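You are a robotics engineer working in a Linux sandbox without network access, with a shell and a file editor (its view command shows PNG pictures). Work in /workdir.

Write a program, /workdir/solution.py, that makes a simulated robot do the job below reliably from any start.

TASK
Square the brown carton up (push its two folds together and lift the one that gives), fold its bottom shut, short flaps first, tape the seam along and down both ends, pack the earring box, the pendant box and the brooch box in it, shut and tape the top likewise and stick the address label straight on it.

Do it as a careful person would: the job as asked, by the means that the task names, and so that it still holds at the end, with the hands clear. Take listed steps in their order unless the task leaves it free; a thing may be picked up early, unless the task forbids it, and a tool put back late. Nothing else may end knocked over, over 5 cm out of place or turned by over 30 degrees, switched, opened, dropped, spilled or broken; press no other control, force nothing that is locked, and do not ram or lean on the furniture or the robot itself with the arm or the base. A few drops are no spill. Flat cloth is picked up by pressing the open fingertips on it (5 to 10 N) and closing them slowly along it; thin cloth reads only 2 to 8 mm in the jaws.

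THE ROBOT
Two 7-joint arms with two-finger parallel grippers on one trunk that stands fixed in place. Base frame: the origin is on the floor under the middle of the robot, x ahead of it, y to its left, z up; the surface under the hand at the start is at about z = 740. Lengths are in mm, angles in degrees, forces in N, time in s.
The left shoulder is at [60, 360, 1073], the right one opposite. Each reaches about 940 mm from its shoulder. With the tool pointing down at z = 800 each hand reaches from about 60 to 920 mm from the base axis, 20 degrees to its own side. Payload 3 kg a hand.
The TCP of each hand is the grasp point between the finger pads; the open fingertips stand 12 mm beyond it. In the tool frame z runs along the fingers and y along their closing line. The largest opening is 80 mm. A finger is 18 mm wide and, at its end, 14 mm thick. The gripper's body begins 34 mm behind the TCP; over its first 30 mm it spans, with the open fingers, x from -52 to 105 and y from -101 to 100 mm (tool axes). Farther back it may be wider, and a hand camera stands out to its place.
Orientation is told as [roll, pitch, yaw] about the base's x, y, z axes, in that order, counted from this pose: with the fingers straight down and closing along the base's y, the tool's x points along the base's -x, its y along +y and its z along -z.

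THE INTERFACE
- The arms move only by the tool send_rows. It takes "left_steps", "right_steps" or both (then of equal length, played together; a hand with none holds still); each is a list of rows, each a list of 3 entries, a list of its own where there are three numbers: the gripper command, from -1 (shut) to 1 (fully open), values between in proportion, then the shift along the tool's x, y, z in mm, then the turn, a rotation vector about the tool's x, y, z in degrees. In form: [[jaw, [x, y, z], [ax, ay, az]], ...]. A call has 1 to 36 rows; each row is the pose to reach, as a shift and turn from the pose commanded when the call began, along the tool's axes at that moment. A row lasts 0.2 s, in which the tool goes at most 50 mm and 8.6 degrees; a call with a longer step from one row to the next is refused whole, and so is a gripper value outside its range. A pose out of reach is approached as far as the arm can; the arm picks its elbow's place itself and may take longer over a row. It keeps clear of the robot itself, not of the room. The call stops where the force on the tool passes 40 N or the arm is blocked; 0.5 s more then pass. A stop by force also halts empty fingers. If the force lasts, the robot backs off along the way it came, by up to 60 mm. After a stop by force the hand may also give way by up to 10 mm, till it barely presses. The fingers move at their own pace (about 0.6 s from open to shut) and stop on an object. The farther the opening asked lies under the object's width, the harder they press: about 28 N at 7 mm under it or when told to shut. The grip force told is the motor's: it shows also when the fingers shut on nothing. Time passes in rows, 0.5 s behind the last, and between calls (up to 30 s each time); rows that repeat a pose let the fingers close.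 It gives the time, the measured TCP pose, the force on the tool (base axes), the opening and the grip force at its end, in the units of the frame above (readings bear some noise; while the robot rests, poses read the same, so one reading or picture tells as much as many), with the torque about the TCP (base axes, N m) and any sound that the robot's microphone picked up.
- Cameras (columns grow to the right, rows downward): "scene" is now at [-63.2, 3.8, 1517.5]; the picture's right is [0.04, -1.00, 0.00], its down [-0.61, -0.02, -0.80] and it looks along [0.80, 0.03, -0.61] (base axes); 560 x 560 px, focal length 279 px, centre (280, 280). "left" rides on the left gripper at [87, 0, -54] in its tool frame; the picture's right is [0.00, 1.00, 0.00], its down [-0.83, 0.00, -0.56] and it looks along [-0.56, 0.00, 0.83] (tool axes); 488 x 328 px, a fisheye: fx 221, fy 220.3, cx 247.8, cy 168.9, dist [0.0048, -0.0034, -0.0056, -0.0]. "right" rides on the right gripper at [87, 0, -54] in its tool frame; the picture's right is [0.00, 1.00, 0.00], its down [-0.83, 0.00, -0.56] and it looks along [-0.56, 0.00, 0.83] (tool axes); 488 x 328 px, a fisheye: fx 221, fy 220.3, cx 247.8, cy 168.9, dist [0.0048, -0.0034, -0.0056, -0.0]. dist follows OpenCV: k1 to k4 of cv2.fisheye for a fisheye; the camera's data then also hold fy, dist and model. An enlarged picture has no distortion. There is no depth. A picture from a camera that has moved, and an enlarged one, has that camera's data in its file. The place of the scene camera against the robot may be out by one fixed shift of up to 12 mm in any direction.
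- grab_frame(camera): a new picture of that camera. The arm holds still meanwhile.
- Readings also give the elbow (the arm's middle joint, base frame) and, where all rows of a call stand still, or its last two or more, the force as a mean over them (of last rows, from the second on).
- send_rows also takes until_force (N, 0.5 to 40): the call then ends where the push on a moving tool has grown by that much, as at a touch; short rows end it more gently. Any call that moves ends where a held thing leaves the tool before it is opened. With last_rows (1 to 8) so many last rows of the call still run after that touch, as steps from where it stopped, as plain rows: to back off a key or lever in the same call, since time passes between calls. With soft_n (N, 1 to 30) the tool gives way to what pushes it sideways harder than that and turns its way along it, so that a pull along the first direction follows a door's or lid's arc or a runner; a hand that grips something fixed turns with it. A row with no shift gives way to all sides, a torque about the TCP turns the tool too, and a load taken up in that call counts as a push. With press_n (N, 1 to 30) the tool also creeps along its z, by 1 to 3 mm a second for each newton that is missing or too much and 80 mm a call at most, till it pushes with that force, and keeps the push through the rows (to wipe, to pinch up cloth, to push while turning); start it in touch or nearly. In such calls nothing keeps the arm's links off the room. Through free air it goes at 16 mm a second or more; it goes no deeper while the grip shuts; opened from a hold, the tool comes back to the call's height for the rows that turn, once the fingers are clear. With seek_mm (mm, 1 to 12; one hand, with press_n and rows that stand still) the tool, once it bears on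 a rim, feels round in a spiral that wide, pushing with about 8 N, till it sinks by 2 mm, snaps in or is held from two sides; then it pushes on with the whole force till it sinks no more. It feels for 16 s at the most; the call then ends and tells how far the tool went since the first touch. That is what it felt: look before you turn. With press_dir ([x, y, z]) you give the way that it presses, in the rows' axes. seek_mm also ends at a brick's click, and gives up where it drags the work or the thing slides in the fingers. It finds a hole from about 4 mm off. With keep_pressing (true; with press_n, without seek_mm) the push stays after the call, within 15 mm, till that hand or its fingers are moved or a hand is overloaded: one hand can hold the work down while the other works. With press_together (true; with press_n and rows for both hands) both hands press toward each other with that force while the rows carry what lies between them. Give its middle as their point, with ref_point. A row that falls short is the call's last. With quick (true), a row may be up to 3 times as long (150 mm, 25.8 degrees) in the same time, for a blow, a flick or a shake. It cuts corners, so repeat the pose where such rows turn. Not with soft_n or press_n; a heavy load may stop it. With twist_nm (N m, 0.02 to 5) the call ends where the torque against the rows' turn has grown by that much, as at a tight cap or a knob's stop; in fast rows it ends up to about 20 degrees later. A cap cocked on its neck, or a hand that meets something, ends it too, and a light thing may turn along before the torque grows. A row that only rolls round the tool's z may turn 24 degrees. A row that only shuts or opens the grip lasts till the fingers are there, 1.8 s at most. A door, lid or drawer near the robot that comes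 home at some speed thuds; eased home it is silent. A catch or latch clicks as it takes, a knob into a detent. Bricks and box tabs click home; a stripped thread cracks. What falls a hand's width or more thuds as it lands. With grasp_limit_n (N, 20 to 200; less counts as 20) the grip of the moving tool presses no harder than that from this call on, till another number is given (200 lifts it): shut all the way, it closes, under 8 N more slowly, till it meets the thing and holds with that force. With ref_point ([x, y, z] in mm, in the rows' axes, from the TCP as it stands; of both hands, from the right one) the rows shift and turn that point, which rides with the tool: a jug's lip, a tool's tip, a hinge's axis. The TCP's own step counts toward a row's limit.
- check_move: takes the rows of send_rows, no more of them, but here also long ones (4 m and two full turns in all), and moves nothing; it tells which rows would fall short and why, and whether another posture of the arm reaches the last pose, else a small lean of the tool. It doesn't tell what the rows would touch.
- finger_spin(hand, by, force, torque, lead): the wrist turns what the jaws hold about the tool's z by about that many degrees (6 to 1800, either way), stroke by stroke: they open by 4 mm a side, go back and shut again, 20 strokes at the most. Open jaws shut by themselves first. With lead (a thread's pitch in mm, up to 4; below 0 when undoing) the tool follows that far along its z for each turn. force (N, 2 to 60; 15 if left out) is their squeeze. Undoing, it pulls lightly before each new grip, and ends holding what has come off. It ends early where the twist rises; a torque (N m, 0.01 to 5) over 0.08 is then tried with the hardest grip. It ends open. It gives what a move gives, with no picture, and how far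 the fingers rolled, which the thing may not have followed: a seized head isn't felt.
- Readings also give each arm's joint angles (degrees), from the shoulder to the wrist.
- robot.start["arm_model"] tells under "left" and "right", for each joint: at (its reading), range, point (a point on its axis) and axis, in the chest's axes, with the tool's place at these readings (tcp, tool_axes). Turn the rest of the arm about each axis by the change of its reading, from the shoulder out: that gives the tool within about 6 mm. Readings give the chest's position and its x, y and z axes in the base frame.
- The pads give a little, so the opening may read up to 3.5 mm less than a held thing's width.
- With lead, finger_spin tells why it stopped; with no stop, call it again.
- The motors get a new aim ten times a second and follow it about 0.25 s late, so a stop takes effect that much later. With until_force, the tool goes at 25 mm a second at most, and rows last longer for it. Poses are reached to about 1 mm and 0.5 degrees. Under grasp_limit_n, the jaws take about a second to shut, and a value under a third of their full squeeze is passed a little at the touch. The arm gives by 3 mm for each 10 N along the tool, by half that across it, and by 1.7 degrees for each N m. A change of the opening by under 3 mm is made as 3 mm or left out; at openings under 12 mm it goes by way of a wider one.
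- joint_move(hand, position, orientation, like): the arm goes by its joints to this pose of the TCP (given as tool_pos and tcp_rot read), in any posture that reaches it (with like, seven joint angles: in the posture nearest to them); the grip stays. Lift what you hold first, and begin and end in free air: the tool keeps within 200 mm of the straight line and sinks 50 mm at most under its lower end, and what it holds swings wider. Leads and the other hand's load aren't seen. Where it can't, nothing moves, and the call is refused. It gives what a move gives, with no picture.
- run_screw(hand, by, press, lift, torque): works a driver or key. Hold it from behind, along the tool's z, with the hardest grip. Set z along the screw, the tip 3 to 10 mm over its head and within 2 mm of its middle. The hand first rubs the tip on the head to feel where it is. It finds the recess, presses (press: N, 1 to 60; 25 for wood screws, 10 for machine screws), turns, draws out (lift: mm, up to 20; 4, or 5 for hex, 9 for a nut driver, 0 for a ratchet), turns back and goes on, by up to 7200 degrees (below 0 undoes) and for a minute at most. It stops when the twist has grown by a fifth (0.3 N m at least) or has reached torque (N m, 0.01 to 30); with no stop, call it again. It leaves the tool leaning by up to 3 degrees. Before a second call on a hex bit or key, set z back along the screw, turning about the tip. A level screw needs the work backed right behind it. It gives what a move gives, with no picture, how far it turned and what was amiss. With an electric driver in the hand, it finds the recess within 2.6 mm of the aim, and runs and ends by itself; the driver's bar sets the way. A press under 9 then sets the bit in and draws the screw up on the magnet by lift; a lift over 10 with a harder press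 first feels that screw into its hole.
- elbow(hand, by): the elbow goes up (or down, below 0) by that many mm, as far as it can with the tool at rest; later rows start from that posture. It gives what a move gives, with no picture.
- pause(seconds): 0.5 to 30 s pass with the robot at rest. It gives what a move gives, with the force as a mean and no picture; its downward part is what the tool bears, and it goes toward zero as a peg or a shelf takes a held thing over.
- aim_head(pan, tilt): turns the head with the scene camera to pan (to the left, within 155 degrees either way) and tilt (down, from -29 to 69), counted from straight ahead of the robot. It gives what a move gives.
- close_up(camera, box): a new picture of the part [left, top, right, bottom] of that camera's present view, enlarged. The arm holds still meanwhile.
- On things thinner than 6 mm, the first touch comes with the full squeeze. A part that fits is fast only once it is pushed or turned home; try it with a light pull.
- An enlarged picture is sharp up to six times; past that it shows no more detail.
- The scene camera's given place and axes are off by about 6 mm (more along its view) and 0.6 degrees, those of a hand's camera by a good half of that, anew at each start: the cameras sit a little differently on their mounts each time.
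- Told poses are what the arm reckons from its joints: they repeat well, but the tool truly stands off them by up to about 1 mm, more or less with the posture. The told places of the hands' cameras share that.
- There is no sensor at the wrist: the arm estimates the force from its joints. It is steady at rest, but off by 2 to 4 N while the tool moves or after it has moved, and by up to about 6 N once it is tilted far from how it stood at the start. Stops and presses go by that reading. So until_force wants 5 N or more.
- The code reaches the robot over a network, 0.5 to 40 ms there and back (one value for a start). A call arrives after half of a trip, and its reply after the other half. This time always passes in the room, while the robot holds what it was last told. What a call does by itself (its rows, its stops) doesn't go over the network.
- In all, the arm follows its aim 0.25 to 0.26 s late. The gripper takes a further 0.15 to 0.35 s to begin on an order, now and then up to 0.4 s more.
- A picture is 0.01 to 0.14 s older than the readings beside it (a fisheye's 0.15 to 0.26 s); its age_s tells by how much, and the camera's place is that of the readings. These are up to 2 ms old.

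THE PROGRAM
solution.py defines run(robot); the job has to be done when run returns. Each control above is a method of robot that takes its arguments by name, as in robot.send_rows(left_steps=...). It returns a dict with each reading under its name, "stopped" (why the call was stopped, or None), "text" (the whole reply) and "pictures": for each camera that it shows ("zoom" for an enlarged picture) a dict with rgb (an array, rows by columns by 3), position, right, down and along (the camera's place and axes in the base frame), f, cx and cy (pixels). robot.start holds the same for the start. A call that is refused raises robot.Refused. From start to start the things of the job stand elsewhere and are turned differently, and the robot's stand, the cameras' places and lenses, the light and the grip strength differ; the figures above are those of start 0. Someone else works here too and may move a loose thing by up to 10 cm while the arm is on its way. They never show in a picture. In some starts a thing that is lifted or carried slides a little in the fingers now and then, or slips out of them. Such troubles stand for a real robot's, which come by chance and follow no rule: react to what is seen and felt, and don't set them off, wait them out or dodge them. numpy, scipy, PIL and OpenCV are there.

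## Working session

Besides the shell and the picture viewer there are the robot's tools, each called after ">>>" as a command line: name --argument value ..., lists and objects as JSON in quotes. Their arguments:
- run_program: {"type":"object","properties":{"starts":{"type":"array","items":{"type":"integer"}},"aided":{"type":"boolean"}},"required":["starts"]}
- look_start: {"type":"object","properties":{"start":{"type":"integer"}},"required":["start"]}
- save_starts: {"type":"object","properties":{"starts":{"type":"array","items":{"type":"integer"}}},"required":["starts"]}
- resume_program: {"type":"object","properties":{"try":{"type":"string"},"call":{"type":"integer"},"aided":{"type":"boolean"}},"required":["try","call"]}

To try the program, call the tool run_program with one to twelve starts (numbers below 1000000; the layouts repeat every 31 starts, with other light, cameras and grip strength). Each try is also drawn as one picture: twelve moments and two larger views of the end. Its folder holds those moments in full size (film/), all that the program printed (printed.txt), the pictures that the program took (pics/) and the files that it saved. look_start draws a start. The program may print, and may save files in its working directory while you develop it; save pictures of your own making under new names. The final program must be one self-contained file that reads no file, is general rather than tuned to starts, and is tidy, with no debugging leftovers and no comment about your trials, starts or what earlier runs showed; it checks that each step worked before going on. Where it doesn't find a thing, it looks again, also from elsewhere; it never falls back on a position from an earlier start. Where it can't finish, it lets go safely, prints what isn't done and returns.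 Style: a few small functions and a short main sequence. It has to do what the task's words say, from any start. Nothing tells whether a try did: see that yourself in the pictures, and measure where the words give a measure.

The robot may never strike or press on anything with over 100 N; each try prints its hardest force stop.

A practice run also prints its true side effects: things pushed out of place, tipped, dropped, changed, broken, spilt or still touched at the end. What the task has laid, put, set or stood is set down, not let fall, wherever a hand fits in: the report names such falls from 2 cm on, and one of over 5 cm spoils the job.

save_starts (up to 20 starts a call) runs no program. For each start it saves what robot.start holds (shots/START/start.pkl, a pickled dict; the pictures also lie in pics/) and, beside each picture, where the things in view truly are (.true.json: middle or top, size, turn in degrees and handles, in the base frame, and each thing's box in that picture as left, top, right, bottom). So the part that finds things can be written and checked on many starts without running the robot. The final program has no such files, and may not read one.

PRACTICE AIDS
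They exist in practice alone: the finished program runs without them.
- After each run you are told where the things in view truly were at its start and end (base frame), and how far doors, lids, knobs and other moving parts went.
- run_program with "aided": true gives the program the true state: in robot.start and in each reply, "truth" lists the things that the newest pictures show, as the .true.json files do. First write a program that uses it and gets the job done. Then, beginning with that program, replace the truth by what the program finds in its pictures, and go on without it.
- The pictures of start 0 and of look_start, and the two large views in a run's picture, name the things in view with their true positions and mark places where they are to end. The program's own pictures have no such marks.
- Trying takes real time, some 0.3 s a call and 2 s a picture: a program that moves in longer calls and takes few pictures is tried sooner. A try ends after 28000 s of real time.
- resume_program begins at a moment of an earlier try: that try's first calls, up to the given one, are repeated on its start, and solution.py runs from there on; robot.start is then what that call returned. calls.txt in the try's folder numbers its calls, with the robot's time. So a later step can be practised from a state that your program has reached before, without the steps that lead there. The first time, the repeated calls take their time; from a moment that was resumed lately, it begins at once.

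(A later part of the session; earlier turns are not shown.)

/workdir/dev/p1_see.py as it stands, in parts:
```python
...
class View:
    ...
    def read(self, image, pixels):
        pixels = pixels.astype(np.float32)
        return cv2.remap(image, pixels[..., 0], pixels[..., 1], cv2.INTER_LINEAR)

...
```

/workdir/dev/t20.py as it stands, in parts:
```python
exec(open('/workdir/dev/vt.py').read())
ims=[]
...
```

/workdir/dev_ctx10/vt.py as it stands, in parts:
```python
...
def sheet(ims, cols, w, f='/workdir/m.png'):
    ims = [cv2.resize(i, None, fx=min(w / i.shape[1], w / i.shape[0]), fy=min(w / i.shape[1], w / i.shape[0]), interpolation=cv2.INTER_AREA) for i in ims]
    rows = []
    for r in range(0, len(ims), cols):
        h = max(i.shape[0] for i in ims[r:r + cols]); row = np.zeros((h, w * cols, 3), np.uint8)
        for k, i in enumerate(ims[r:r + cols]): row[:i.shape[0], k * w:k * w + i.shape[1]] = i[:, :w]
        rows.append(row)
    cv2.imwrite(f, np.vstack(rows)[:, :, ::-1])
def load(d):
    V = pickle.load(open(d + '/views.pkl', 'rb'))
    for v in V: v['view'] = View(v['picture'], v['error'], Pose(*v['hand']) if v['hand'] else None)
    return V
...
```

>>> run_program --starts '[116,106,93,107,117,102,112,118]' --aided true

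```text
start 116: the program ran to its end; ended at 163 s after 96 calls; force stops 0; side effects: none; picture: runs/078_start116/film.png
truly, at the start (base frame, mm): brown carton middle [705.0, -203.0, 742.0], turned -77.0 degrees; earring box middle [758.0, -5.0, 755.0], turned 154.0 degrees; brown carton inside top [661.0, -213.0, 818.0], turned -77.0 degrees; pendant box middle [696.0, 188.0, 754.0], turned -93.0 degrees; brooch box middle [877.0, -12.0, 756.0], turned 0.0 degrees; address label middle [838.0, 142.0, 815.0], turned -83.0 degrees; brown carton back bottom flap middle [652.0, -369.0, 751.0], turned to 0.0 degrees (shut 90.0, open 0.0); brown carton front bottom flap middle [618.0, -223.0, 742.0], turned to 0.0 degrees (shut 90.0, open 0.0); brown carton back wall middle [739.0, -349.0, 751.0], turned to 178.0 degrees (shut 90.0, open 0.0); brown carton left bottom flap middle [614.0, -188.0, 748.0], turned to 0.0 degrees (shut 90.0, open 0.0); label feeder middle [864.0, 145.0, 777.0], turned -83.0 degrees; brown carton left wall middle [697.0, -169.0, 748.0], turned to 2.0 degrees (shut 90.0, open 0.0); brown carton back top flap middle [825.0, -329.0, 751.0], turned to 0.0 degrees (shut 90.0, open 0.0); brown carton front top flap middle [791.0, -183.0, 742.0], turned to 0.0 degrees (shut 90.0, open 0.0); brown carton left top flap middle [780.0, -150.0, 748.0], turned to 0.0 degrees (shut 90.0, open 0.0)
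truly, at the end (base frame, mm): brown carton middle [706.0, -203.0, 746.0], turned -77.0 degrees; earring box middle [758.0, -5.0, 755.0], turned 154.0 degrees; brown carton inside top [663.0, -215.0, 822.0], turned -77.0 degrees; pendant box middle [696.0, 188.0, 754.0], turned -93.0 degrees; brooch box middle [877.0, -12.0, 756.0], turned 0.0 degrees; address label middle [838.0, 142.0, 815.0], turned -83.0 degrees; brown carton back bottom flap middle [652.0, -369.0, 749.0], turned to -0.0 degrees (shut 90.0, open 0.0); brown carton right bottom flap middle [664.0, -402.0, 742.0], turned to 0.3 degrees (shut 90.0, open 0.0); red tape gun middle [815.0, -412.0, 800.0], turned -167.0 degrees; brown carton back wall middle [739.0, -350.0, 749.0], turned to 178.0 degrees (shut 90.0, open 0.0); brown carton front bottom flap middle [619.0, -223.0, 746.0], turned to 0.1 degrees (shut 90.0, open 0.0); brown carton left bottom flap middle [616.0, -188.0, 753.0], turned to 0.3 degrees (shut 90.0, open 0.0)
truly, parts that move: brown carton back bottom flap turns from 90 (shut) to 0 (open) degrees: 0 at the start, 0 to 0 on the way, -0 at the end; brown carton front bottom flap turns from 90 (shut) to 0 (open) degrees: 0 at the start, 0 to 0.1 on the way, 0.1 at the end; brown carton back wall turns from 90 (shut) to 0 (open) degrees: 178 at the start, 178 to 178 on the way, 178 at the end; brown carton left bottom flap turns from 90 (shut) to 0 (open) degrees: 0 at the start, 0 to 0.3 on the way, 0.3 at the end; brown carton left wall turns from 90 (shut) to 0 (open) degrees: 2 at the start, 2 to 2 on the way, 2 at the end; brown carton back top flap turns from 90 (shut) to 0 (open) degrees: 0 at the start, -0.5 to 0 on the way, -0.5 at the end; brown carton front top flap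 turns from 90 (shut) to 0 (open) degrees: 0 at the start, 0 to 0.1 on the way, 0.1 at the end; brown carton left top flap turns from 90 (shut) to 0 (open) degrees: 0 at the start, 0 to 0.2 on the way, 0.2 at the end
DROP 19 30 {'name': 'red tape gun', 'centre': [815.0, -412.0, 800.0], 'size': [307.0, 125.0, 58.0], 'yaw': -167.0, 'tilt': 92, 'foot_top_z': [692.0, 908.0], 'handles': [[907.0, -391.0, 787.0]]}

start 106: the program ran to its end; ended at 121 s after 68 calls; force stops 0; side effects: none; picture: runs/078_start106/film.png
truly, at the start (base frame, mm): brown carton middle [715.0, -120.0, 742.0], turned -90.0 degrees; earring box middle [730.0, 163.0, 755.0], turned 152.0 degrees; brown carton inside top [670.0, -120.0, 818.0], turned -90.0 degrees; pendant box middle [567.0, 192.0, 754.0], turned 3.0 degrees; brooch box middle [584.0, 65.0, 756.0], turned -54.0 degrees; address label middle [840.0, 135.0, 815.0], turned -90.0 degrees; brown carton back bottom flap middle [626.0, -270.0, 751.0], turned to 0.0 degrees (shut 90.0, open 0.0); brown carton back wall middle [715.0, -270.0, 751.0], turned to 178.0 degrees (shut 90.0, open 0.0); brown carton front bottom flap middle [626.0, -120.0, 742.0], turned to 0.0 degrees (shut 90.0, open 0.0); brown carton left bottom flap middle [630.0, -85.0, 748.0], turned to 0.0 degrees (shut 90.0, open 0.0); brown carton left wall middle [715.0, -85.0, 748.0], turned to 2.0 degrees (shut 90.0, open 0.0); brown carton back top flap middle [804.0, -270.0, 751.0], turned to 0.0 degrees (shut 90.0, open 0.0); brown carton front top flap middle [804.0, -120.0, 742.0], turned to 0.0 degrees (shut 90.0, open 0.0); brown carton left top flap middle [800.0, -85.0, 748.0], turned to 0.0 degrees (shut 90.0, open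 0.0); label feeder middle [866.0, 135.0, 777.0], turned -90.0 degrees; carton leaflet middle [1006.0, -195.0, 873.0], turned -90.0 degrees
truly, at the end (base frame, mm): brown carton middle [697.0, -83.0, 742.0], turned -91.0 degrees; earring box middle [730.0, 163.0, 755.0], turned 152.0 degrees; brown carton inside top [652.0, -83.0, 818.0], turned -91.0 degrees; pendant box middle [567.0, 192.0, 754.0], turned 3.0 degrees; brooch box middle [584.0, 65.0, 756.0], turned -54.0 degrees; address label middle [840.0, 135.0, 815.0], turned -90.0 degrees; brown carton right bottom flap middle [609.0, -267.0, 744.0], turned to -0.0 degrees (shut 90.0, open 0.0); brown carton back bottom flap middle [606.0, -232.0, 751.0], turned to 0.2 degrees (shut 90.0, open 0.0); brown carton back wall middle [695.0, -233.0, 751.0], turned to 178.0 degrees (shut 90.0, open 0.0)
truly, parts that move: brown carton back bottom flap turns from 90 (shut) to 0 (open) degrees: 0 at the start, 0 to 0.2 on the way, 0.2 at the end; brown carton back wall turns from 90 (shut) to 0 (open) degrees: 178 at the start, 178 to 178 on the way, 178 at the end; brown carton front bottom flap turns from 90 (shut) to 0 (open) degrees: 0 at the start, 0 to 0 on the way, 0 at the end; brown carton left bottom flap turns from 90 (shut) to 0 (open) degrees: 0 at the start, 0 to 0 on the way, 0 at the end; brown carton left wall turns from 90 (shut) to 0 (open) degrees: 2 at the start, 2 to 2 on the way, 2 at the end; brown carton back top flap turns from 90 (shut) to 0 (open) degrees: 0 at the start, 0 to 0.3 on the way, 0.3 at the end; brown carton front top flap turns from 90 (shut) to 0 (open) degrees: 0 at the start, 0 to 0 on the way, 0 at the end; brown carton left top flap turns from 90 (shut) to 0 (open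) degrees: 0 at the start, 0 to 0 on the way, 0 at the end
DROP 16 31 None

start 93: the program ran to its end; ended at 119 s after 68 calls; force stops 0; side effects: none; picture: runs/078_start93/film.png
truly, at the start (base frame, mm): brown carton middle [729.0, -187.0, 742.0], turned -104.0 degrees; earring box middle [606.0, 71.0, 755.0], turned -10.0 degrees; brown carton inside top [686.0, -177.0, 818.0], turned -104.0 degrees; pendant box middle [721.0, 157.0, 754.0], turned -142.0 degrees; brooch box middle [675.0, 249.0, 756.0], turned 178.0 degrees; address label middle [804.0, 21.0, 815.0], turned -90.0 degrees; brown carton back bottom flap middle [607.0, -311.0, 751.0], turned to 0.0 degrees (shut 90.0, open 0.0); brown carton right bottom flap middle [602.0, -346.0, 744.0], turned to -0.0 degrees (shut 90.0, open 0.0); brown carton front bottom flap middle [643.0, -166.0, 742.0], turned to 0.0 degrees (shut 90.0, open 0.0); brown carton left bottom flap middle [655.0, -133.0, 748.0], turned to 0.0 degrees (shut 90.0, open 0.0); brown carton back wall middle [693.0, -333.0, 751.0], turned to 178.0 degrees (shut 90.0, open 0.0); brown carton left wall middle [738.0, -153.0, 748.0], turned to 2.0 degrees (shut 90.0, open 0.0); label feeder middle [830.0, 21.0, 777.0], turned -90.0 degrees; brown carton back top flap middle [779.0, -354.0, 751.0], turned to 0.0 degrees (shut 90.0, open 0.0); brown carton front top flap middle [815.0, -209.0, 742.0], turned to 0.0 degrees (shut 90.0, open 0.0); brown carton left top flap middle [820.0, -174.0, 748.0], turned to 0.0 degrees (shut 90.0, open 0.0)
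truly, at the end (base frame, mm): brown carton middle [727.0, -187.0, 746.0], turned -104.0 degrees; earring box middle [606.0, 71.0, 755.0], turned -10.0 degrees; brown carton inside top [683.0, -180.0, 822.0], turned -104.0 degrees; pendant box middle [721.0, 157.0, 754.0], turned -142.0 degrees; brooch box middle [675.0, 249.0, 756.0], turned 178.0 degrees; address label middle [804.0, 21.0, 815.0], turned -90.0 degrees; brown carton right bottom flap middle [601.0, -347.0, 742.0], turned to 0.1 degrees (shut 90.0, open 0.0); brown carton back bottom flap middle [606.0, -312.0, 749.0], turned to 0.0 degrees (shut 90.0, open 0.0); brown carton back wall middle [692.0, -333.0, 749.0], turned to 178.0 degrees (shut 90.0, open 0.0); red tape gun middle [809.0, -366.0, 811.0], turned 176.0 degrees; brown carton back top flap middle [778.0, -354.0, 749.0], turned to 0.4 degrees (shut 90.0, open 0.0)
truly, parts that move: brown carton back bottom flap turns from 90 (shut) to 0 (open) degrees: 0 at the start, 0 to 0 on the way, 0 at the end; brown carton right bottom flap turns from 90 (shut) to 0 (open) degrees: -0 at the start, -0 to 0.1 on the way, 0.1 at the end; brown carton front bottom flap turns from 90 (shut) to 0 (open) degrees: 0 at the start, 0 to 0.4 on the way, 0.4 at the end; brown carton left bottom flap turns from 90 (shut) to 0 (open) degrees: 0 at the start, 0 to 0 on the way, 0 at the end; brown carton back wall turns from 90 (shut) to 0 (open) degrees: 178 at the start, 178 to 178 on the way, 178 at the end; brown carton left wall turns from 90 (shut) to 0 (open) degrees: 2 at the start, 2 to 2 on the way, 2 at the end; brown carton back top flap turns from 90 (shut) to 0 (open) degrees: 0 at the start, 0 to 0.4 on the way, 0.4 at the end; brown carton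 front top flap turns from 90 (shut) to 0 (open) degrees: 0 at the start, 0 to 1.1 on the way, 1.1 at the end
DROP 24 31 {'name': 'red tape gun', 'centre': [809.0, -366.0, 811.0], 'size': [307.0, 125.0, 58.0], 'yaw': 176.0, 'tilt': 92, 'foot_top_z': [739.0, 884.0], 'handles': [[903.0, -373.0, 823.0]]}

start 107: the program ran to its end; ended at 121 s after 68 calls; force stops 0; side effects: none; picture: runs/078_start107/film.png
truly, at the start (base frame, mm): brown carton middle [683.0, -167.0, 742.0], turned -65.0 degrees; earring box middle [678.0, 63.0, 755.0], turned 5.0 degrees; brown carton inside top [642.0, -186.0, 818.0], turned -65.0 degrees; pendant box middle [831.0, 13.0, 754.0], turned -101.0 degrees; brooch box middle [623.0, 157.0, 756.0], turned -129.0 degrees; address label middle [827.0, 145.0, 815.0], turned -107.0 degrees; brown carton back bottom flap middle [667.0, -341.0, 751.0], turned to 0.0 degrees (shut 90.0, open 0.0); brown carton front bottom flap middle [602.0, -205.0, 742.0], turned to 0.0 degrees (shut 90.0, open 0.0); brown carton left bottom flap middle [591.0, -172.0, 748.0], turned to 0.0 degrees (shut 90.0, open 0.0); brown carton back wall middle [747.0, -303.0, 751.0], turned to 178.0 degrees (shut 90.0, open 0.0); label feeder middle [851.0, 138.0, 777.0], turned -107.0 degrees; brown carton left wall middle [668.0, -136.0, 748.0], turned to 2.0 degrees (shut 90.0, open 0.0); brown carton back top flap middle [827.0, -265.0, 751.0], turned to 0.0 degrees (shut 90.0, open 0.0); brown carton front top flap middle [763.0, -129.0, 742.0], turned to 0.0 degrees (shut 90.0, open 0.0); brown carton left top flap middle [744.0, -99.0, 748.0], turned to 0.0 degrees (shut 90.0, open 0.0)
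truly, at the end (base frame, mm): brown carton middle [678.0, -69.0, 756.0], turned -78.0 degrees; earring box middle [678.0, 72.0, 755.0], turned 16.0 degrees; brown carton inside top [629.0, -82.0, 828.0], turned -78.0 degrees; pendant box middle [833.0, 15.0, 754.0], turned -104.0 degrees; brooch box middle [623.0, 157.0, 756.0], turned -129.0 degrees; address label middle [827.0, 145.0, 815.0], turned -107.0 degrees; brown carton right bottom flap middle [632.0, -267.0, 745.0], turned to 1.2 degrees (shut 90.0, open 0.0); brown carton back bottom flap middle [621.0, -233.0, 752.0], turned to -0.8 degrees (shut 90.0, open 0.0); red tape gun middle [841.0, -456.0, 767.0], turned -108.0 degrees
truly, parts that move: brown carton back bottom flap turns from 90 (shut) to 0 (open) degrees: 0 at the start, -0.8 to 0 on the way, -0.8 at the end; brown carton front bottom flap turns from 90 (shut) to 0 (open) degrees: 0 at the start, 0 to 0 on the way, 0 at the end; brown carton left bottom flap turns from 90 (shut) to 0 (open) degrees: 0 at the start, 0 to 0 on the way, 0 at the end; brown carton back wall turns from 90 (shut) to 0 (open) degrees: 178 at the start, 178 to 178 on the way, 178 at the end; brown carton left wall turns from 90 (shut) to 0 (open) degrees: 2 at the start, 2 to 2 on the way, 2 at the end; brown carton back top flap turns from 90 (shut) to 0 (open) degrees: 0 at the start, 0 to 0.3 on the way, 0.3 at the end; brown carton front top flap turns from 90 (shut) to 0 (open) degrees: 0 at the start, 0 to 0 on the way, 0 at the end; brown carton left top flap turns from 90 (shut) to 0 (open) degrees: 0 at the start, 0 to 0 on the way, 0 at the end
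DROP 16 31 {'name': 'red tape gun', 'centre': [841.0, -456.0, 767.0], 'size': [307.0, 125.0, 58.0], 'yaw': -108.0, 'tilt': 176, 'foot_top_z': [727.0, 808.0], 'handles': [[885.0, -373.0, 761.0]]}

start 117: the program ran to its end; ended at 98 s after 63 calls; force stops 0; side effects: none; picture: runs/078_start117/film.png
truly, at the start (base frame, mm): brown carton middle [705.0, -98.0, 742.0], turned -88.0 degrees; earring box middle [574.0, 87.0, 755.0], turned -161.0 degrees; brown carton inside top [661.0, -99.0, 818.0], turned -88.0 degrees; pendant box middle [704.0, 83.0, 754.0], turned 175.0 degrees; brooch box middle [719.0, 265.0, 756.0], turned 83.0 degrees; address label middle [840.0, 135.0, 815.0], turned -90.0 degrees; brown carton back bottom flap middle [621.0, -250.0, 751.0], turned to 0.0 degrees (shut 90.0, open 0.0); brown carton back wall middle [710.0, -247.0, 751.0], turned to 178.0 degrees (shut 90.0, open 0.0); brown carton front bottom flap middle [616.0, -100.0, 742.0], turned to 0.0 degrees (shut 90.0, open 0.0); brown carton left bottom flap middle [619.0, -65.0, 748.0], turned to 0.0 degrees (shut 90.0, open 0.0); brown carton back top flap middle [798.0, -245.0, 751.0], turned to 0.0 degrees (shut 90.0, open 0.0); brown carton left wall middle [704.0, -63.0, 748.0], turned to 2.0 degrees (shut 90.0, open 0.0); brown carton front top flap middle [794.0, -95.0, 742.0], turned to 0.0 degrees (shut 90.0, open 0.0); brown carton left top flap middle [789.0, -60.0, 748.0], turned to 0.0 degrees (shut 90.0, open 0.0); red tape gun middle [749.0, -521.0, 769.0], turned 10.0 degrees
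truly, at the end (base frame, mm): brown carton middle [710.0, -79.0, 746.0], turned -89.0 degrees; earring box middle [574.0, 87.0, 755.0], turned -161.0 degrees; brown carton inside top [666.0, -82.0, 822.0], turned -89.0 degrees; pendant box middle [704.0, 83.0, 754.0], turned 175.0 degrees; brooch box middle [719.0, 265.0, 756.0], turned 83.0 degrees; address label middle [840.0, 135.0, 815.0], turned -90.0 degrees; red tape gun middle [562.0, -244.0, 770.0], turned -23.0 degrees; brown carton right bottom flap middle [628.0, -265.0, 742.0], turned to -0.0 degrees (shut 90.0, open 0.0); brown carton back bottom flap middle [624.0, -230.0, 749.0], turned to 0.5 degrees (shut 90.0, open 0.0)
truly, parts that move: brown carton back bottom flap turns from 90 (shut) to 0 (open) degrees: 0 at the start, 0 to 0.5 on the way, 0.5 at the end; brown carton back wall turns from 90 (shut) to 0 (open) degrees: 178 at the start, 178 to 178 on the way, 178 at the end; brown carton front bottom flap turns from 90 (shut) to 0 (open) degrees: 0 at the start, 0 to 0 on the way, 0 at the end; brown carton left bottom flap turns from 90 (shut) to 0 (open) degrees: 0 at the start, 0 to 0 on the way, 0 at the end; brown carton back top flap turns from 90 (shut) to 0 (open) degrees: 0 at the start, 0 to 0.1 on the way, 0.1 at the end; brown carton left wall turns from 90 (shut) to 0 (open) degrees: 2 at the start, 2 to 2 on the way, 2 at the end; brown carton front top flap turns from 90 (shut) to 0 (open) degrees: 0 at the start, 0 to 0 on the way, 0 at the end; brown carton left top flap turns from 90 (shut) to 0 (open) degrees: 0 at the start, 0 to 0 on the way, 0 at the end
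DROP 8 32 {'name': 'red tape gun', 'centre': [562.0, -244.0, 770.0], 'size': [307.0, 125.0, 58.0], 'yaw': -23.0, 'tilt': 160, 'foot_top_z': [688.0, 853.0], 'handles': [[487.0, -193.0, 742.0]]}

start 102: the program ran to its end; ended at 103 s after 63 calls; force stops 0; side effects: none; picture: runs/078_start102/film.png
truly, at the start (base frame, mm): earring box middle [632.0, 47.0, 755.0], turned -144.0 degrees; brown carton inside top [699.0, -141.0, 818.0], turned -114.0 degrees; pendant box middle [631.0, 229.0, 754.0], turned -140.0 degrees; brooch box middle [729.0, 51.0, 756.0], turned -166.0 degrees; address label middle [747.0, 199.0, 815.0], turned -79.0 degrees; brown carton back bottom flap middle [597.0, -260.0, 751.0], turned to 0.0 degrees (shut 90.0, open 0.0); brown carton right bottom flap middle [586.0, -293.0, 744.0], turned to -0.0 degrees (shut 90.0, open 0.0); brown carton back wall middle [678.0, -296.0, 751.0], turned to 178.0 degrees (shut 90.0, open 0.0); brown carton front bottom flap middle [658.0, -123.0, 742.0], turned to 0.0 degrees (shut 90.0, open 0.0); brown carton left bottom flap middle [676.0, -93.0, 748.0], turned to 0.0 degrees (shut 90.0, open 0.0); label feeder middle [772.0, 203.0, 777.0], turned -79.0 degrees; brown carton left wall middle [754.0, -128.0, 748.0], turned to 2.0 degrees (shut 90.0, open 0.0); brown carton back top flap middle [759.0, -333.0, 751.0], turned to 0.0 degrees (shut 90.0, open 0.0); brown carton left top flap middle [831.0, -163.0, 748.0], turned to 0.0 degrees (shut 90.0, open 0.0)
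truly, at the end (base frame, mm): earring box middle [632.0, 47.0, 755.0], turned -144.0 degrees; brown carton inside top [696.0, -144.0, 822.0], turned -114.0 degrees; pendant box middle [631.0, 229.0, 754.0], turned -140.0 degrees; brooch box middle [729.0, 51.0, 756.0], turned -166.0 degrees; address label middle [747.0, 199.0, 815.0], turned -79.0 degrees; brown carton right bottom flap middle [585.0, -294.0, 742.0], turned to 0.3 degrees (shut 90.0, open 0.0); red tape gun middle [770.0, -410.0, 774.0], turned -126.0 degrees; brown carton back bottom flap middle [596.0, -260.0, 749.0], turned to 0.0 degrees (shut 90.0, open 0.0); brown carton back wall middle [677.0, -297.0, 750.0], turned to 178.0 degrees (shut 90.0, open 0.0); brown carton back top flap middle [758.0, -333.0, 749.0], turned to 0.7 degrees (shut 90.0, open 0.0)
truly, parts that move: brown carton back bottom flap turns from 90 (shut) to 0 (open) degrees: 0 at the start, 0 to 0 on the way, 0 at the end; brown carton right bottom flap turns from 90 (shut) to 0 (open) degrees: -0 at the start, -0 to 0.3 on the way, 0.3 at the end; brown carton back wall turns from 90 (shut) to 0 (open) degrees: 178 at the start, 178 to 178 on the way, 178 at the end; brown carton front bottom flap turns from 90 (shut) to 0 (open) degrees: 0 at the start, 0 to 0 on the way, 0 at the end; brown carton left bottom flap turns from 90 (shut) to 0 (open) degrees: 0 at the start, 0 to 0 on the way, 0 at the end; brown carton left wall turns from 90 (shut) to 0 (open) degrees: 2 at the start, 2 to 2 on the way, 2 at the end; brown carton back top flap turns from 90 (shut) to 0 (open) degrees: 0 at the start, 0 to 0.7 on the way, 0.7 at the end; brown carton left top flap turns from 90 (shut) to 0 (open) degrees: 0 at the start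, 0 to 0 on the way, 0 at the end
DROP 15 31 {'name': 'red tape gun', 'centre': [770.0, -410.0, 774.0], 'size': [307.0, 125.0, 58.0], 'yaw': -126.0, 'tilt': 167, 'foot_top_z': [721.0, 827.0], 'handles': [[838.0, -345.0, 763.0]]}

start 112: the program ran to its end; ended at 121 s after 68 calls; force stops 0; side effects: none; picture: runs/078_start112/film.png
truly, at the start (base frame, mm): brown carton middle [667.0, -108.0, 742.0], turned -96.0 degrees; earring box middle [712.0, 117.0, 755.0], turned -134.0 degrees; brown carton inside top [623.0, -103.0, 818.0], turned -96.0 degrees; pendant box middle [626.0, 237.0, 754.0], turned -95.0 degrees; brooch box middle [585.0, 345.0, 756.0], turned -108.0 degrees; address label middle [801.0, 240.0, 815.0], turned -79.0 degrees; brown carton back wall middle [651.0, -257.0, 751.0], turned to 178.0 degrees (shut 90.0, open 0.0); brown carton back bottom flap middle [562.0, -247.0, 751.0], turned to 0.0 degrees (shut 90.0, open 0.0); brown carton back top flap middle [739.0, -266.0, 751.0], turned to 0.0 degrees (shut 90.0, open 0.0); brown carton front bottom flap middle [579.0, -98.0, 742.0], turned to 0.0 degrees (shut 90.0, open 0.0); brown carton left wall middle [671.0, -73.0, 748.0], turned to 2.0 degrees (shut 90.0, open 0.0); brown carton left bottom flap middle [587.0, -63.0, 748.0], turned to 0.0 degrees (shut 90.0, open 0.0); brown carton front top flap middle [756.0, -118.0, 742.0], turned to 0.0 degrees (shut 90.0, open 0.0); brown carton left top flap middle [756.0, -82.0, 748.0], turned to 0.0 degrees (shut 90.0, open 0.0); red tape gun middle [760.0, -494.0, 769.0], turned 13.0 degrees; carton leaflet middle [988.0, -165.0, 873.0], turned -85.0 degrees
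truly, at the end (base frame, mm): brown carton middle [674.0, -116.0, 746.0], turned -99.0 degrees; earring box middle [712.0, 117.0, 755.0], turned -134.0 degrees; brown carton inside top [630.0, -111.0, 822.0], turned -99.0 degrees; pendant box middle [626.0, 237.0, 754.0], turned -95.0 degrees; brooch box middle [585.0, 345.0, 756.0], turned -108.0 degrees; address label middle [801.0, 240.0, 815.0], turned -79.0 degrees; brown carton right bottom flap middle [561.0, -285.0, 742.0], turned to 0.1 degrees (shut 90.0, open 0.0); red tape gun middle [739.0, -350.0, 777.0], turned 176.0 degrees; brown carton back bottom flap middle [563.0, -250.0, 749.0], turned to 0.3 degrees (shut 90.0, open 0.0); brown carton back wall middle [650.0, -264.0, 749.0], turned to 178.0 degrees (shut 90.0, open 0.0); brown carton back top flap middle [738.0, -278.0, 749.0], turned to 0.4 degrees (shut 90.0, open 0.0)
truly, parts that move: brown carton back wall turns from 90 (shut) to 0 (open) degrees: 178 at the start, 178 to 178 on the way, 178 at the end; brown carton back bottom flap turns from 90 (shut) to 0 (open) degrees: 0 at the start, 0 to 0.3 on the way, 0.3 at the end; brown carton back top flap turns from 90 (shut) to 0 (open) degrees: 0 at the start, 0 to 0.4 on the way, 0.4 at the end; brown carton front bottom flap turns from 90 (shut) to 0 (open) degrees: 0 at the start, 0 to 0 on the way, 0 at the end; brown carton left wall turns from 90 (shut) to 0 (open) degrees: 2 at the start, 2 to 2 on the way, 2 at the end; brown carton left bottom flap turns from 90 (shut) to 0 (open) degrees: 0 at the start, 0 to 0 on the way, 0 at the end; brown carton front top flap turns from 90 (shut) to 0 (open) degrees: 0 at the start, 0 to 0 on the way, 0 at the end; brown carton left top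 flap turns from 90 (shut) to 0 (open) degrees: 0 at the start, 0 to 0 on the way, 0 at the end
DROP 21 32 {'name': 'red tape gun', 'centre': [739.0, -350.0, 777.0], 'size': [307.0, 125.0, 58.0], 'yaw': 176.0, 'tilt': 2, 'foot_top_z': [746.0, 809.0], 'handles': [[833.0, -339.0, 778.0]]}

start 118: the program ran to its end; ended at 124 s after 68 calls; force stops 0; side effects: none; picture: runs/078_start118/film.png
truly, at the start (base frame, mm): brown carton middle [698.0, -102.0, 742.0], turned -77.0 degrees; earring box middle [682.0, 225.0, 755.0], turned -7.0 degrees; brown carton inside top [654.0, -111.0, 818.0], turned -77.0 degrees; pendant box middle [688.0, 338.0, 754.0], turned -88.0 degrees; brooch box middle [841.0, 82.0, 756.0], turned 75.0 degrees; address label middle [828.0, 275.0, 815.0], turned -69.0 degrees; brown carton left bottom flap middle [607.0, -86.0, 748.0], turned to 0.0 degrees (shut 90.0, open 0.0); brown carton front bottom flap middle [611.0, -121.0, 742.0], turned to 0.0 degrees (shut 90.0, open 0.0); brown carton back bottom flap middle [643.0, -267.0, 751.0], turned to 0.0 degrees (shut 90.0, open 0.0); brown carton left wall middle [690.0, -67.0, 748.0], turned to 2.0 degrees (shut 90.0, open 0.0); label feeder middle [853.0, 285.0, 777.0], turned -69.0 degrees; brown carton back wall middle [730.0, -248.0, 751.0], turned to 178.0 degrees (shut 90.0, open 0.0); brown carton left top flap middle [773.0, -49.0, 748.0], turned to 0.0 degrees (shut 90.0, open 0.0); brown carton front top flap middle [784.0, -82.0, 742.0], turned to 0.0 degrees (shut 90.0, open 0.0); brown carton back top flap middle [817.0, -229.0, 751.0], turned to 0.0 degrees (shut 90.0, open 0.0)
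truly, at the end (base frame, mm): brown carton middle [696.0, -101.0, 746.0], turned -78.0 degrees; earring box middle [682.0, 225.0, 755.0], turned -7.0 degrees; brown carton inside top [653.0, -113.0, 822.0], turned -78.0 degrees; pendant box middle [688.0, 338.0, 754.0], turned -88.0 degrees; brooch box middle [841.0, 82.0, 756.0], turned 75.0 degrees; address label middle [828.0, 275.0, 815.0], turned -69.0 degrees; brown carton right bottom flap middle [653.0, -300.0, 742.0], turned to 0.4 degrees (shut 90.0, open 0.0); brown carton back bottom flap middle [642.0, -267.0, 750.0], turned to -0.0 degrees (shut 90.0, open 0.0)
truly, parts that move: brown carton left bottom flap turns from 90 (shut) to 0 (open) degrees: 0 at the start, 0 to 0.1 on the way, 0.1 at the end; brown carton front bottom flap turns from 90 (shut) to 0 (open) degrees: 0 at the start, 0 to 0.2 on the way, 0.2 at the end; brown carton back bottom flap turns from 90 (shut) to 0 (open) degrees: 0 at the start, 0 to 0 on the way, -0 at the end; brown carton left wall turns from 90 (shut) to 0 (open) degrees: 2 at the start, 2 to 2 on the way, 2 at the end; brown carton back wall turns from 90 (shut) to 0 (open) degrees: 178 at the start, 178 to 178 on the way, 178 at the end; brown carton left top flap turns from 90 (shut) to 0 (open) degrees: 0 at the start, -0.2 to 0 on the way, -0.2 at the end; brown carton front top flap turns from 90 (shut) to 0 (open) degrees: 0 at the start, 0 to 0.6 on the way, 0.6 at the end; brown carton back top flap turns from 90 (shut) to 0 (open) degrees: 0 at the start, 0 to 0.4 on the way, 0.4 at the end
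DROP 28 31 None
```

```bash
cd /workdir; python3 brief.py -v "DROP" runs/078_* | cut -c1-200; cat > dev/t21.py <<'EOF'
exec(open('/workdir/dev/vt.py').read())
tag=sys.argv[1]; ims=[]
for d in sys.argv[2:]:
    for v in pickle.load(open(d+'/views.pkl','rb')):
        if v.get('tag') and re.fullmatch(tag, v['tag']):
            im=v['picture']['rgb'].copy(); cv2.putText(im, d[-3:]+' '+v['tag'], (5,20), 0, .7, (255,255,0), 2); ims.append(im)
sheet(ims, 4 if tag=='dropped' else 3, 300 if tag=='dropped' else 400)
EOF
python3 dev/t21.py dropped runs/078_*
```

```text
##### runs/078_start102
#38 run:15 lF[0 1 -3]w80 rF[1 0 2]w0g29 ear:632,47,755/-144/0 pen:631,229,754/-140/0 bro:729,51,756/-166/0 add:747,199,815/-79/0 red:770,-562,769/4/0 STOP stopped in row 4 (right hand): the held thing
TROUBLE a move was stopped: stopped in row 4 (right hand): the held thing left the tool; the commanded pose is now the measured one
TROUBLE a move was stopped: stopped in row 4 (right hand): the held thing left the tool; the commanded pose is now the measured one lF[0 1 -3]w80 rF[1 0 2]w0g29 ear:632,47,755/-144/0 pen:631,229,754/-
DROP 15 31 [685.6 -441.9 1077.1]
#61 grip:5 HEARD thud
DROP 15 31 {'name': 'red tape gun', 'centre': [770.0, -410.0, 774.0], 'size': [307.0, 125.0, 58.0], 'yaw': -126.0, 'tilt': 167, 'foot_top_z': [721.0, 827.0], 'handles': [[838.0, -345.0, 763.0]]}

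##### runs/078_start106
DROP 16 31 [690. -423.5 1082.3]
#66 grip:5 HEARD thud, thud
DROP 16 31 None

##### runs/078_start107
DROP 16 31 [690. -440.4 1082.3]
DROP 16 31 {'name': 'red tape gun', 'centre': [841.0, -456.0, 767.0], 'size': [307.0, 125.0, 58.0], 'yaw': -108.0, 'tilt': 176, 'foot_top_z': [727.0, 808.0], 'handles': [[885.0, -373.0, 761.0]]}

##### runs/078_start112
DROP 21 32 [707.6 -391.6 1103.1]
#66 grip:5 HEARD thud, thud
DROP 21 32 {'name': 'red tape gun', 'centre': [739.0, -350.0, 777.0], 'size': [307.0, 125.0, 58.0], 'yaw': 176.0, 'tilt': 2, 'foot_top_z': [746.0, 809.0], 'handles': [[833.0, -339.0, 778.0]]}

##### runs/078_start116
DROP 19 30 [707.2 -397.5 1102.6]
#94 grip:5 HEARD thud
DROP 19 30 {'name': 'red tape gun', 'centre': [815.0, -412.0, 800.0], 'size': [307.0, 125.0, 58.0], 'yaw': -167.0, 'tilt': 92, 'foot_top_z': [692.0, 908.0], 'handles': [[907.0, -391.0, 787.0]]}

##### runs/078_start117
#38 run:15 lF[0 0 -1]w80 rF[0 0 2]w0g24 bro:705,-98,742/-88/0 ear:574,87,755/-161/0 pen:704,83,754/175/0 bro:719,265,756/83/0 add:840,135,815/-90/0 red:752,-533,769/17/0 STOP stopped in row 5 (right h
TROUBLE a move was stopped: stopped in row 5 (right hand): the held thing left the tool; the commanded pose is now the measured one
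TROUBLE a move was stopped: stopped in row 5 (right hand): the held thing left the tool; the commanded pose is now the measured one lF[0 0 -1]w80 rF[0 0 2]w0g24 bro:705,-98,742/-88/0 ear:574,87,755/-1
DROP 8 32 [653.4 -493.1 1039.3]
#61 grip:5 HEARD thud
DROP 8 32 {'name': 'red tape gun', 'centre': [562.0, -244.0, 770.0], 'size': [307.0, 125.0, 58.0], 'yaw': -23.0, 'tilt': 160, 'foot_top_z': [688.0, 853.0], 'handles': [[487.0, -193.0, 742.0]]}

##### runs/078_start118
DROP 28 31 [797.9 -257.9 1070.9]
#66 grip:5 HEARD thud, thud
DROP 28 31 None

##### runs/078_start93
DROP 24 31 [761.6 -335.6 1095.6]
#66 grip:5 HEARD thud
DROP 24 31 {'name': 'red tape gun', 'centre': [809.0, -366.0, 811.0], 'size': [307.0, 125.0, 58.0], 'yaw': 176.0, 'tilt': 92, 'foot_top_z': [739.0, 884.0], 'handles': [[903.0, -373.0, 823.0]]}
```

View /workdir/m.png

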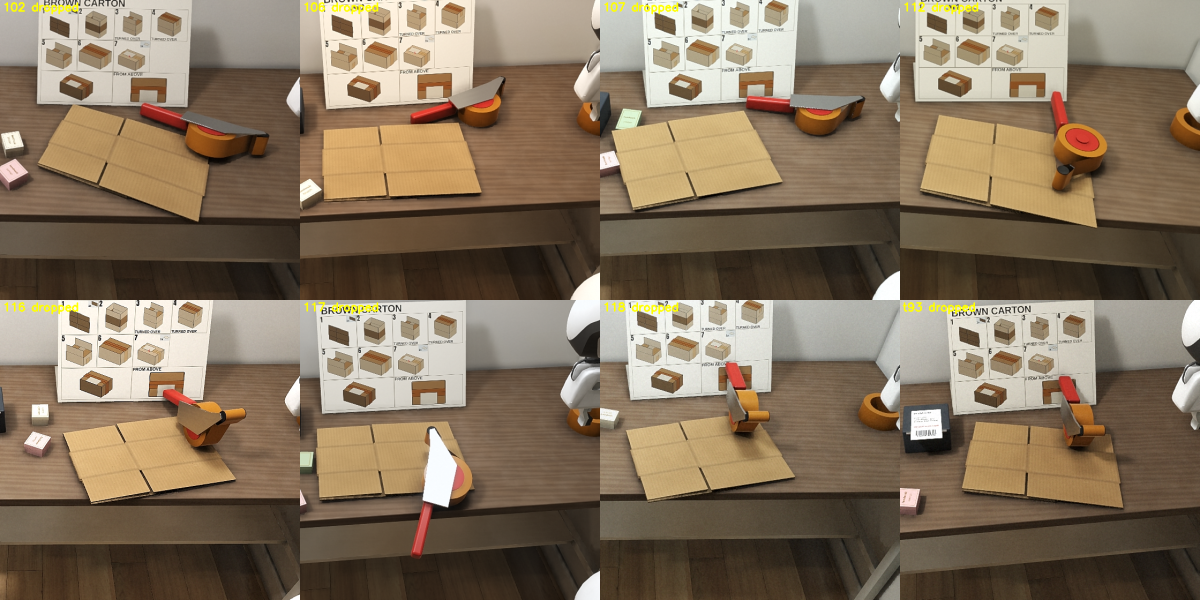

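```bash
cd /workdir; grep -n -B6 -A3 "tape_seam:6.*STOP" runs/072_start106/log.txt runs/061_start93/log.txt | cut -d: -f2- | cut -c1-330; grep -B3 -A2 "put_down:2.*STOP" runs/061_start102/log.txt | cut -c1-300; ls runs/072_start106; sed -n 186,194p runs/072_start106/calls.txt | cut -c1-300
```

```text
5 lF[0 0 -1]w80 rF[-1 0 0]w22 Bb=44 Bt=1 Lb=87 Lw=88 bro:641,-75,866/175/90 ear:584,309,755/90/0 pen:567,192,754/3/0 bro:654,311,756/180/0 add:840,135,815/-90/0 red:751,-521,769/10/0  
6 lF[0 1 -1]w80 rF[2 -2 -4]w22g44 Bb=44 Bt=1 Lb=87 Lw=88 bro:641,-75,866/175/90 ear:584,309,755/90/0 pen:567,192,754/3/0 bro:654,311,756/180/0 add:840,135,815/-90/0 red:752,-521,783/10/0  
9 lF[-1 0 -1]w80 rF[1 0 -6]w22g44 Bb=44 Bt=1 Fb=43 Lb=87 Lw=88 Rb=87 bro:641,-75,866/175/90 ear:584,309,755/90/0 pen:567,192,754/3/0 bro:654,311,756/180/0 add:840,135,815/-90/0 red:646,-521,1000/10/0  
runs/072_start106/log.txt-144-   see #189 s standing [ 633 -150   -5   45   88   43   88] 0.86,0.86,0.86 err [-1.3  1.2 -0.4]
7 lF[0 2 0]w80 rF[0 -1 -5]w22g44 Bb=44 Bt=1 Fb=43 Lb=87 Lw=88 Rb=87 bro:641,-75,866/175/90 ear:584,309,755/90/0 pen:567,192,754/3/0 bro:654,311,756/180/0 add:840,135,815/-90/0 red:646,-521,999/10/0  
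8 lF[-3 1 13]w30 rF[1 -3 -6]w22g44 Bt=1 bro:641,-75,866/175/90 ear:584,309,755/90/0 pen:567,192,754/3/0 bro:654,311,756/180/0 add:840,135,815/-90/0 red:646,-521,1000/10/0  
147:#192 tape_seam:6 lF[-3 2 5]w29 rF[-2 0 -2]w0g34 Bb=87 Bt=1 Fb=87 Lw=88 bro:641,-75,866/175/90 ear:584,309,755/90/0 pen:567,192,754/3/0 bro:654,311,756/180/0 add:840,135,815/-90/0  STOP stopped in row 32 (right hand): the held thing left the tool; the commanded pose is now the measured one
 stopped in row 32 (right hand): the held thing left the tool; the commanded pose is now the measured one lF[-3 2 5]w29 rF[-2 0 -2]w0g34 Bb=87 Bt=1 Fb=87 Lw=88 bro:641,-75,866/175/90 ear:584,309,755/90/0 pen:567,192,754/3/0 bro:654,311,756/180/0 add:840,135,815/-90/0
5 lF[0 1 5]w41 rF[-2 1 -2]w0g34 Bb=84 Bt=1 Fb=84 Lw=88 bro:641,-75,866/175/90 ear:584,309,755/90/0 pen:567,192,754/3/0 bro:654,311,756/180/0 add:840,135,815/-90/0  
6 lF[0 1 -1]w41 rF[-2 0 -2]w0g34 Bb=52 Fb=52 Lb=88 Lw=88 Rb=88 bro:641,-75,866/175/90 ear:584,309,755/90/0 pen:567,192,754/3/0 bro:654,311,756/180/0 add:840,135,815/-90/0  
--
5 lF[0 -1 -1]w80 rF[0 0 0]w22 Bb=44 Lw=87 bro:646,-97,866/174/90 ear:585,260,755/180/0 pen:721,157,754/-142/0 bro:675,249,756/178/0 add:804,21,815/-90/0 red:725,-541,769/10/0  
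6 lF[0 -2 -1]w80 rF[-1 1 -5]w22 Bb=44 Lw=87 Rb=88 bro:646,-97,866/174/90 ear:585,260,755/180/0 pen:721,157,754/-142/0 bro:675,249,756/178/0 add:804,21,815/-90/0 red:725,-541,784/10/0  
8 lF[-1 -2 0]w80 rF[0 0 -5]w22 Bb=44 Fb=44 Lw=87 Rb=88 bro:646,-97,866/174/90 ear:585,260,755/180/0 pen:721,157,754/-142/0 bro:675,249,756/178/0 add:804,21,815/-90/0 red:663,-548,1000/0/0  
runs/061_start93/log.txt-138-   see #159 s standing [ 636 -171   -6   44   90   45   89] 0.84,0.84,0.84 err [-1.7  1.9 -0.1]
7 lF[2 -2 2]w80 rF[0 1 -5]w22 Bb=44 Fb=44 Lw=87 Rb=88 bro:646,-97,866/174/90 ear:585,260,755/180/0 pen:721,157,754/-142/0 bro:675,249,756/178/0 add:804,21,815/-90/0 red:663,-548,1000/0/0  
8 lF[-2 1 16]w31 rF[1 0 -4]w22  bro:646,-95,866/174/90 ear:585,260,755/180/0 pen:721,157,754/-142/0 bro:675,249,756/178/0 add:804,21,815/-90/0 red:662,-548,1000/0/0  
141:#162 tape_seam:6 lF[-2 -2 8]w32 rF[3 0 -1]w0 Bb=87 Fb=87 Lw=87 bro:647,-96,866/174/90 ear:585,260,755/180/0 pen:721,157,754/-142/0 bro:675,249,756/178/0 add:804,21,815/-90/0 HEARD thud STOP stopped in row 28 (right hand): the held thing left the tool; the commanded pose is now the measured one
 stopped in row 28 (right hand): the held thing left the tool; the commanded pose is now the measured one lF[-2 -2 8]w32 rF[3 0 -1]w0 Bb=87 Fb=87 Lw=87 bro:647,-96,866/174/90 ear:585,260,755/180/0 pen:721,157,754/-142/0 bro:675,249,756/178/0 add:804,21,815/-90/0
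5 lF[-3 -3 6]w44 rF[2 0 -1]w0 Bb=84 Bt=1 Fb=84 Lw=87 bro:647,-96,866/174/90 ear:585,260,755/180/0 pen:721,157,754/-142/0 bro:675,249,756/178/0 add:804,21,815/-90/0  
6 lF[0 -2 2]w44 rF[3 0 -1]w0 Bb=52 Fb=52 Lw=87 bro:646,-96,866/174/90 ear:585,260,755/180/0 pen:721,157,754/-142/0 bro:675,249,756/178/0 add:804,21,815/-90/0  
#380 take:3 lF[0 2 -2]w80 rF[4 -2 4]w80 Lw=2 bro:739,-160,742/-114/0 ear:652,160,755/89/0 pen:595,260,754/-90/0 bro:729,51,756/-166/0 add:747,199,815/-79/0  
#381 grip:5 lF[0 2 -2]w80 rF[3 -2 4]w55 Lw=2 bro:739,-160,742/-114/0 ear:652,160,755/89/0 pen:595,260,754/-90/0 bro:729,51,756/-166/0 add:747,199,815/-79/0  
#382 take:6 lF[0 2 -2]w80 rF[3 -3 3]w55 Lw=2 bro:739,-160,742/-114/0 ear:652,160,755/89/0 pen:595,260,754/-90/0 bro:729,51,771/-166/0 add:747,199,815/-79/0  
#383 put_down:2 lF[-2 2 -2]w80 rF[4 -4 2]w53 Lw=2 bro:739,-160,742/-114/0 ear:652,160,755/89/0 pen:595,260,754/-90/0 bro:740,68,756/-154/0 add:747,199,815/-79/0 HEARD thud STOP stopped in row 9 (right hand): the held thing left the tool; the commanded pose is now the measured one
TROUBLE a move was stopped: stopped in row 9 (right hand): the held thing left the tool; the commanded pose is now the measured one lF[-2 2 -2]w80 rF[4 -4 2]w53 Lw=2 bro:739,-160,742/-114/0 ear:652,160,755/89/0 pen:595,260,754/-90/0 bro:740,68,756/-154/0 add:747,199,815/-79/0
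#385 grip:5 lF[-1 1 -2]w80 rF[4 -4 2]w53 Lw=2 bro:739,-160,742/-114/0 ear:652,160,755/89/0 pen:595,260,754/-90/0 bro:740,68,756/-154/0 add:747,199,815/-79/0  
calls.txt
film
film.png
log.txt
pics
printed.txt
solution.py
views.pkl
186 351.1 s send_rows
187 352.3 s send_rows
188 354.9 s send_rows
189 355.0 s close_up
190 362.4 s send_rows
191 367.8 s send_rows
192 375.4 s send_rows
193 375.4 s close_up
194 377.4 s send_rows
```

```bash
cd /workdir; python3 dev/t21.py 'lifted|far' runs/078_start116 runs/078_start107
```

```text
(no output)
```

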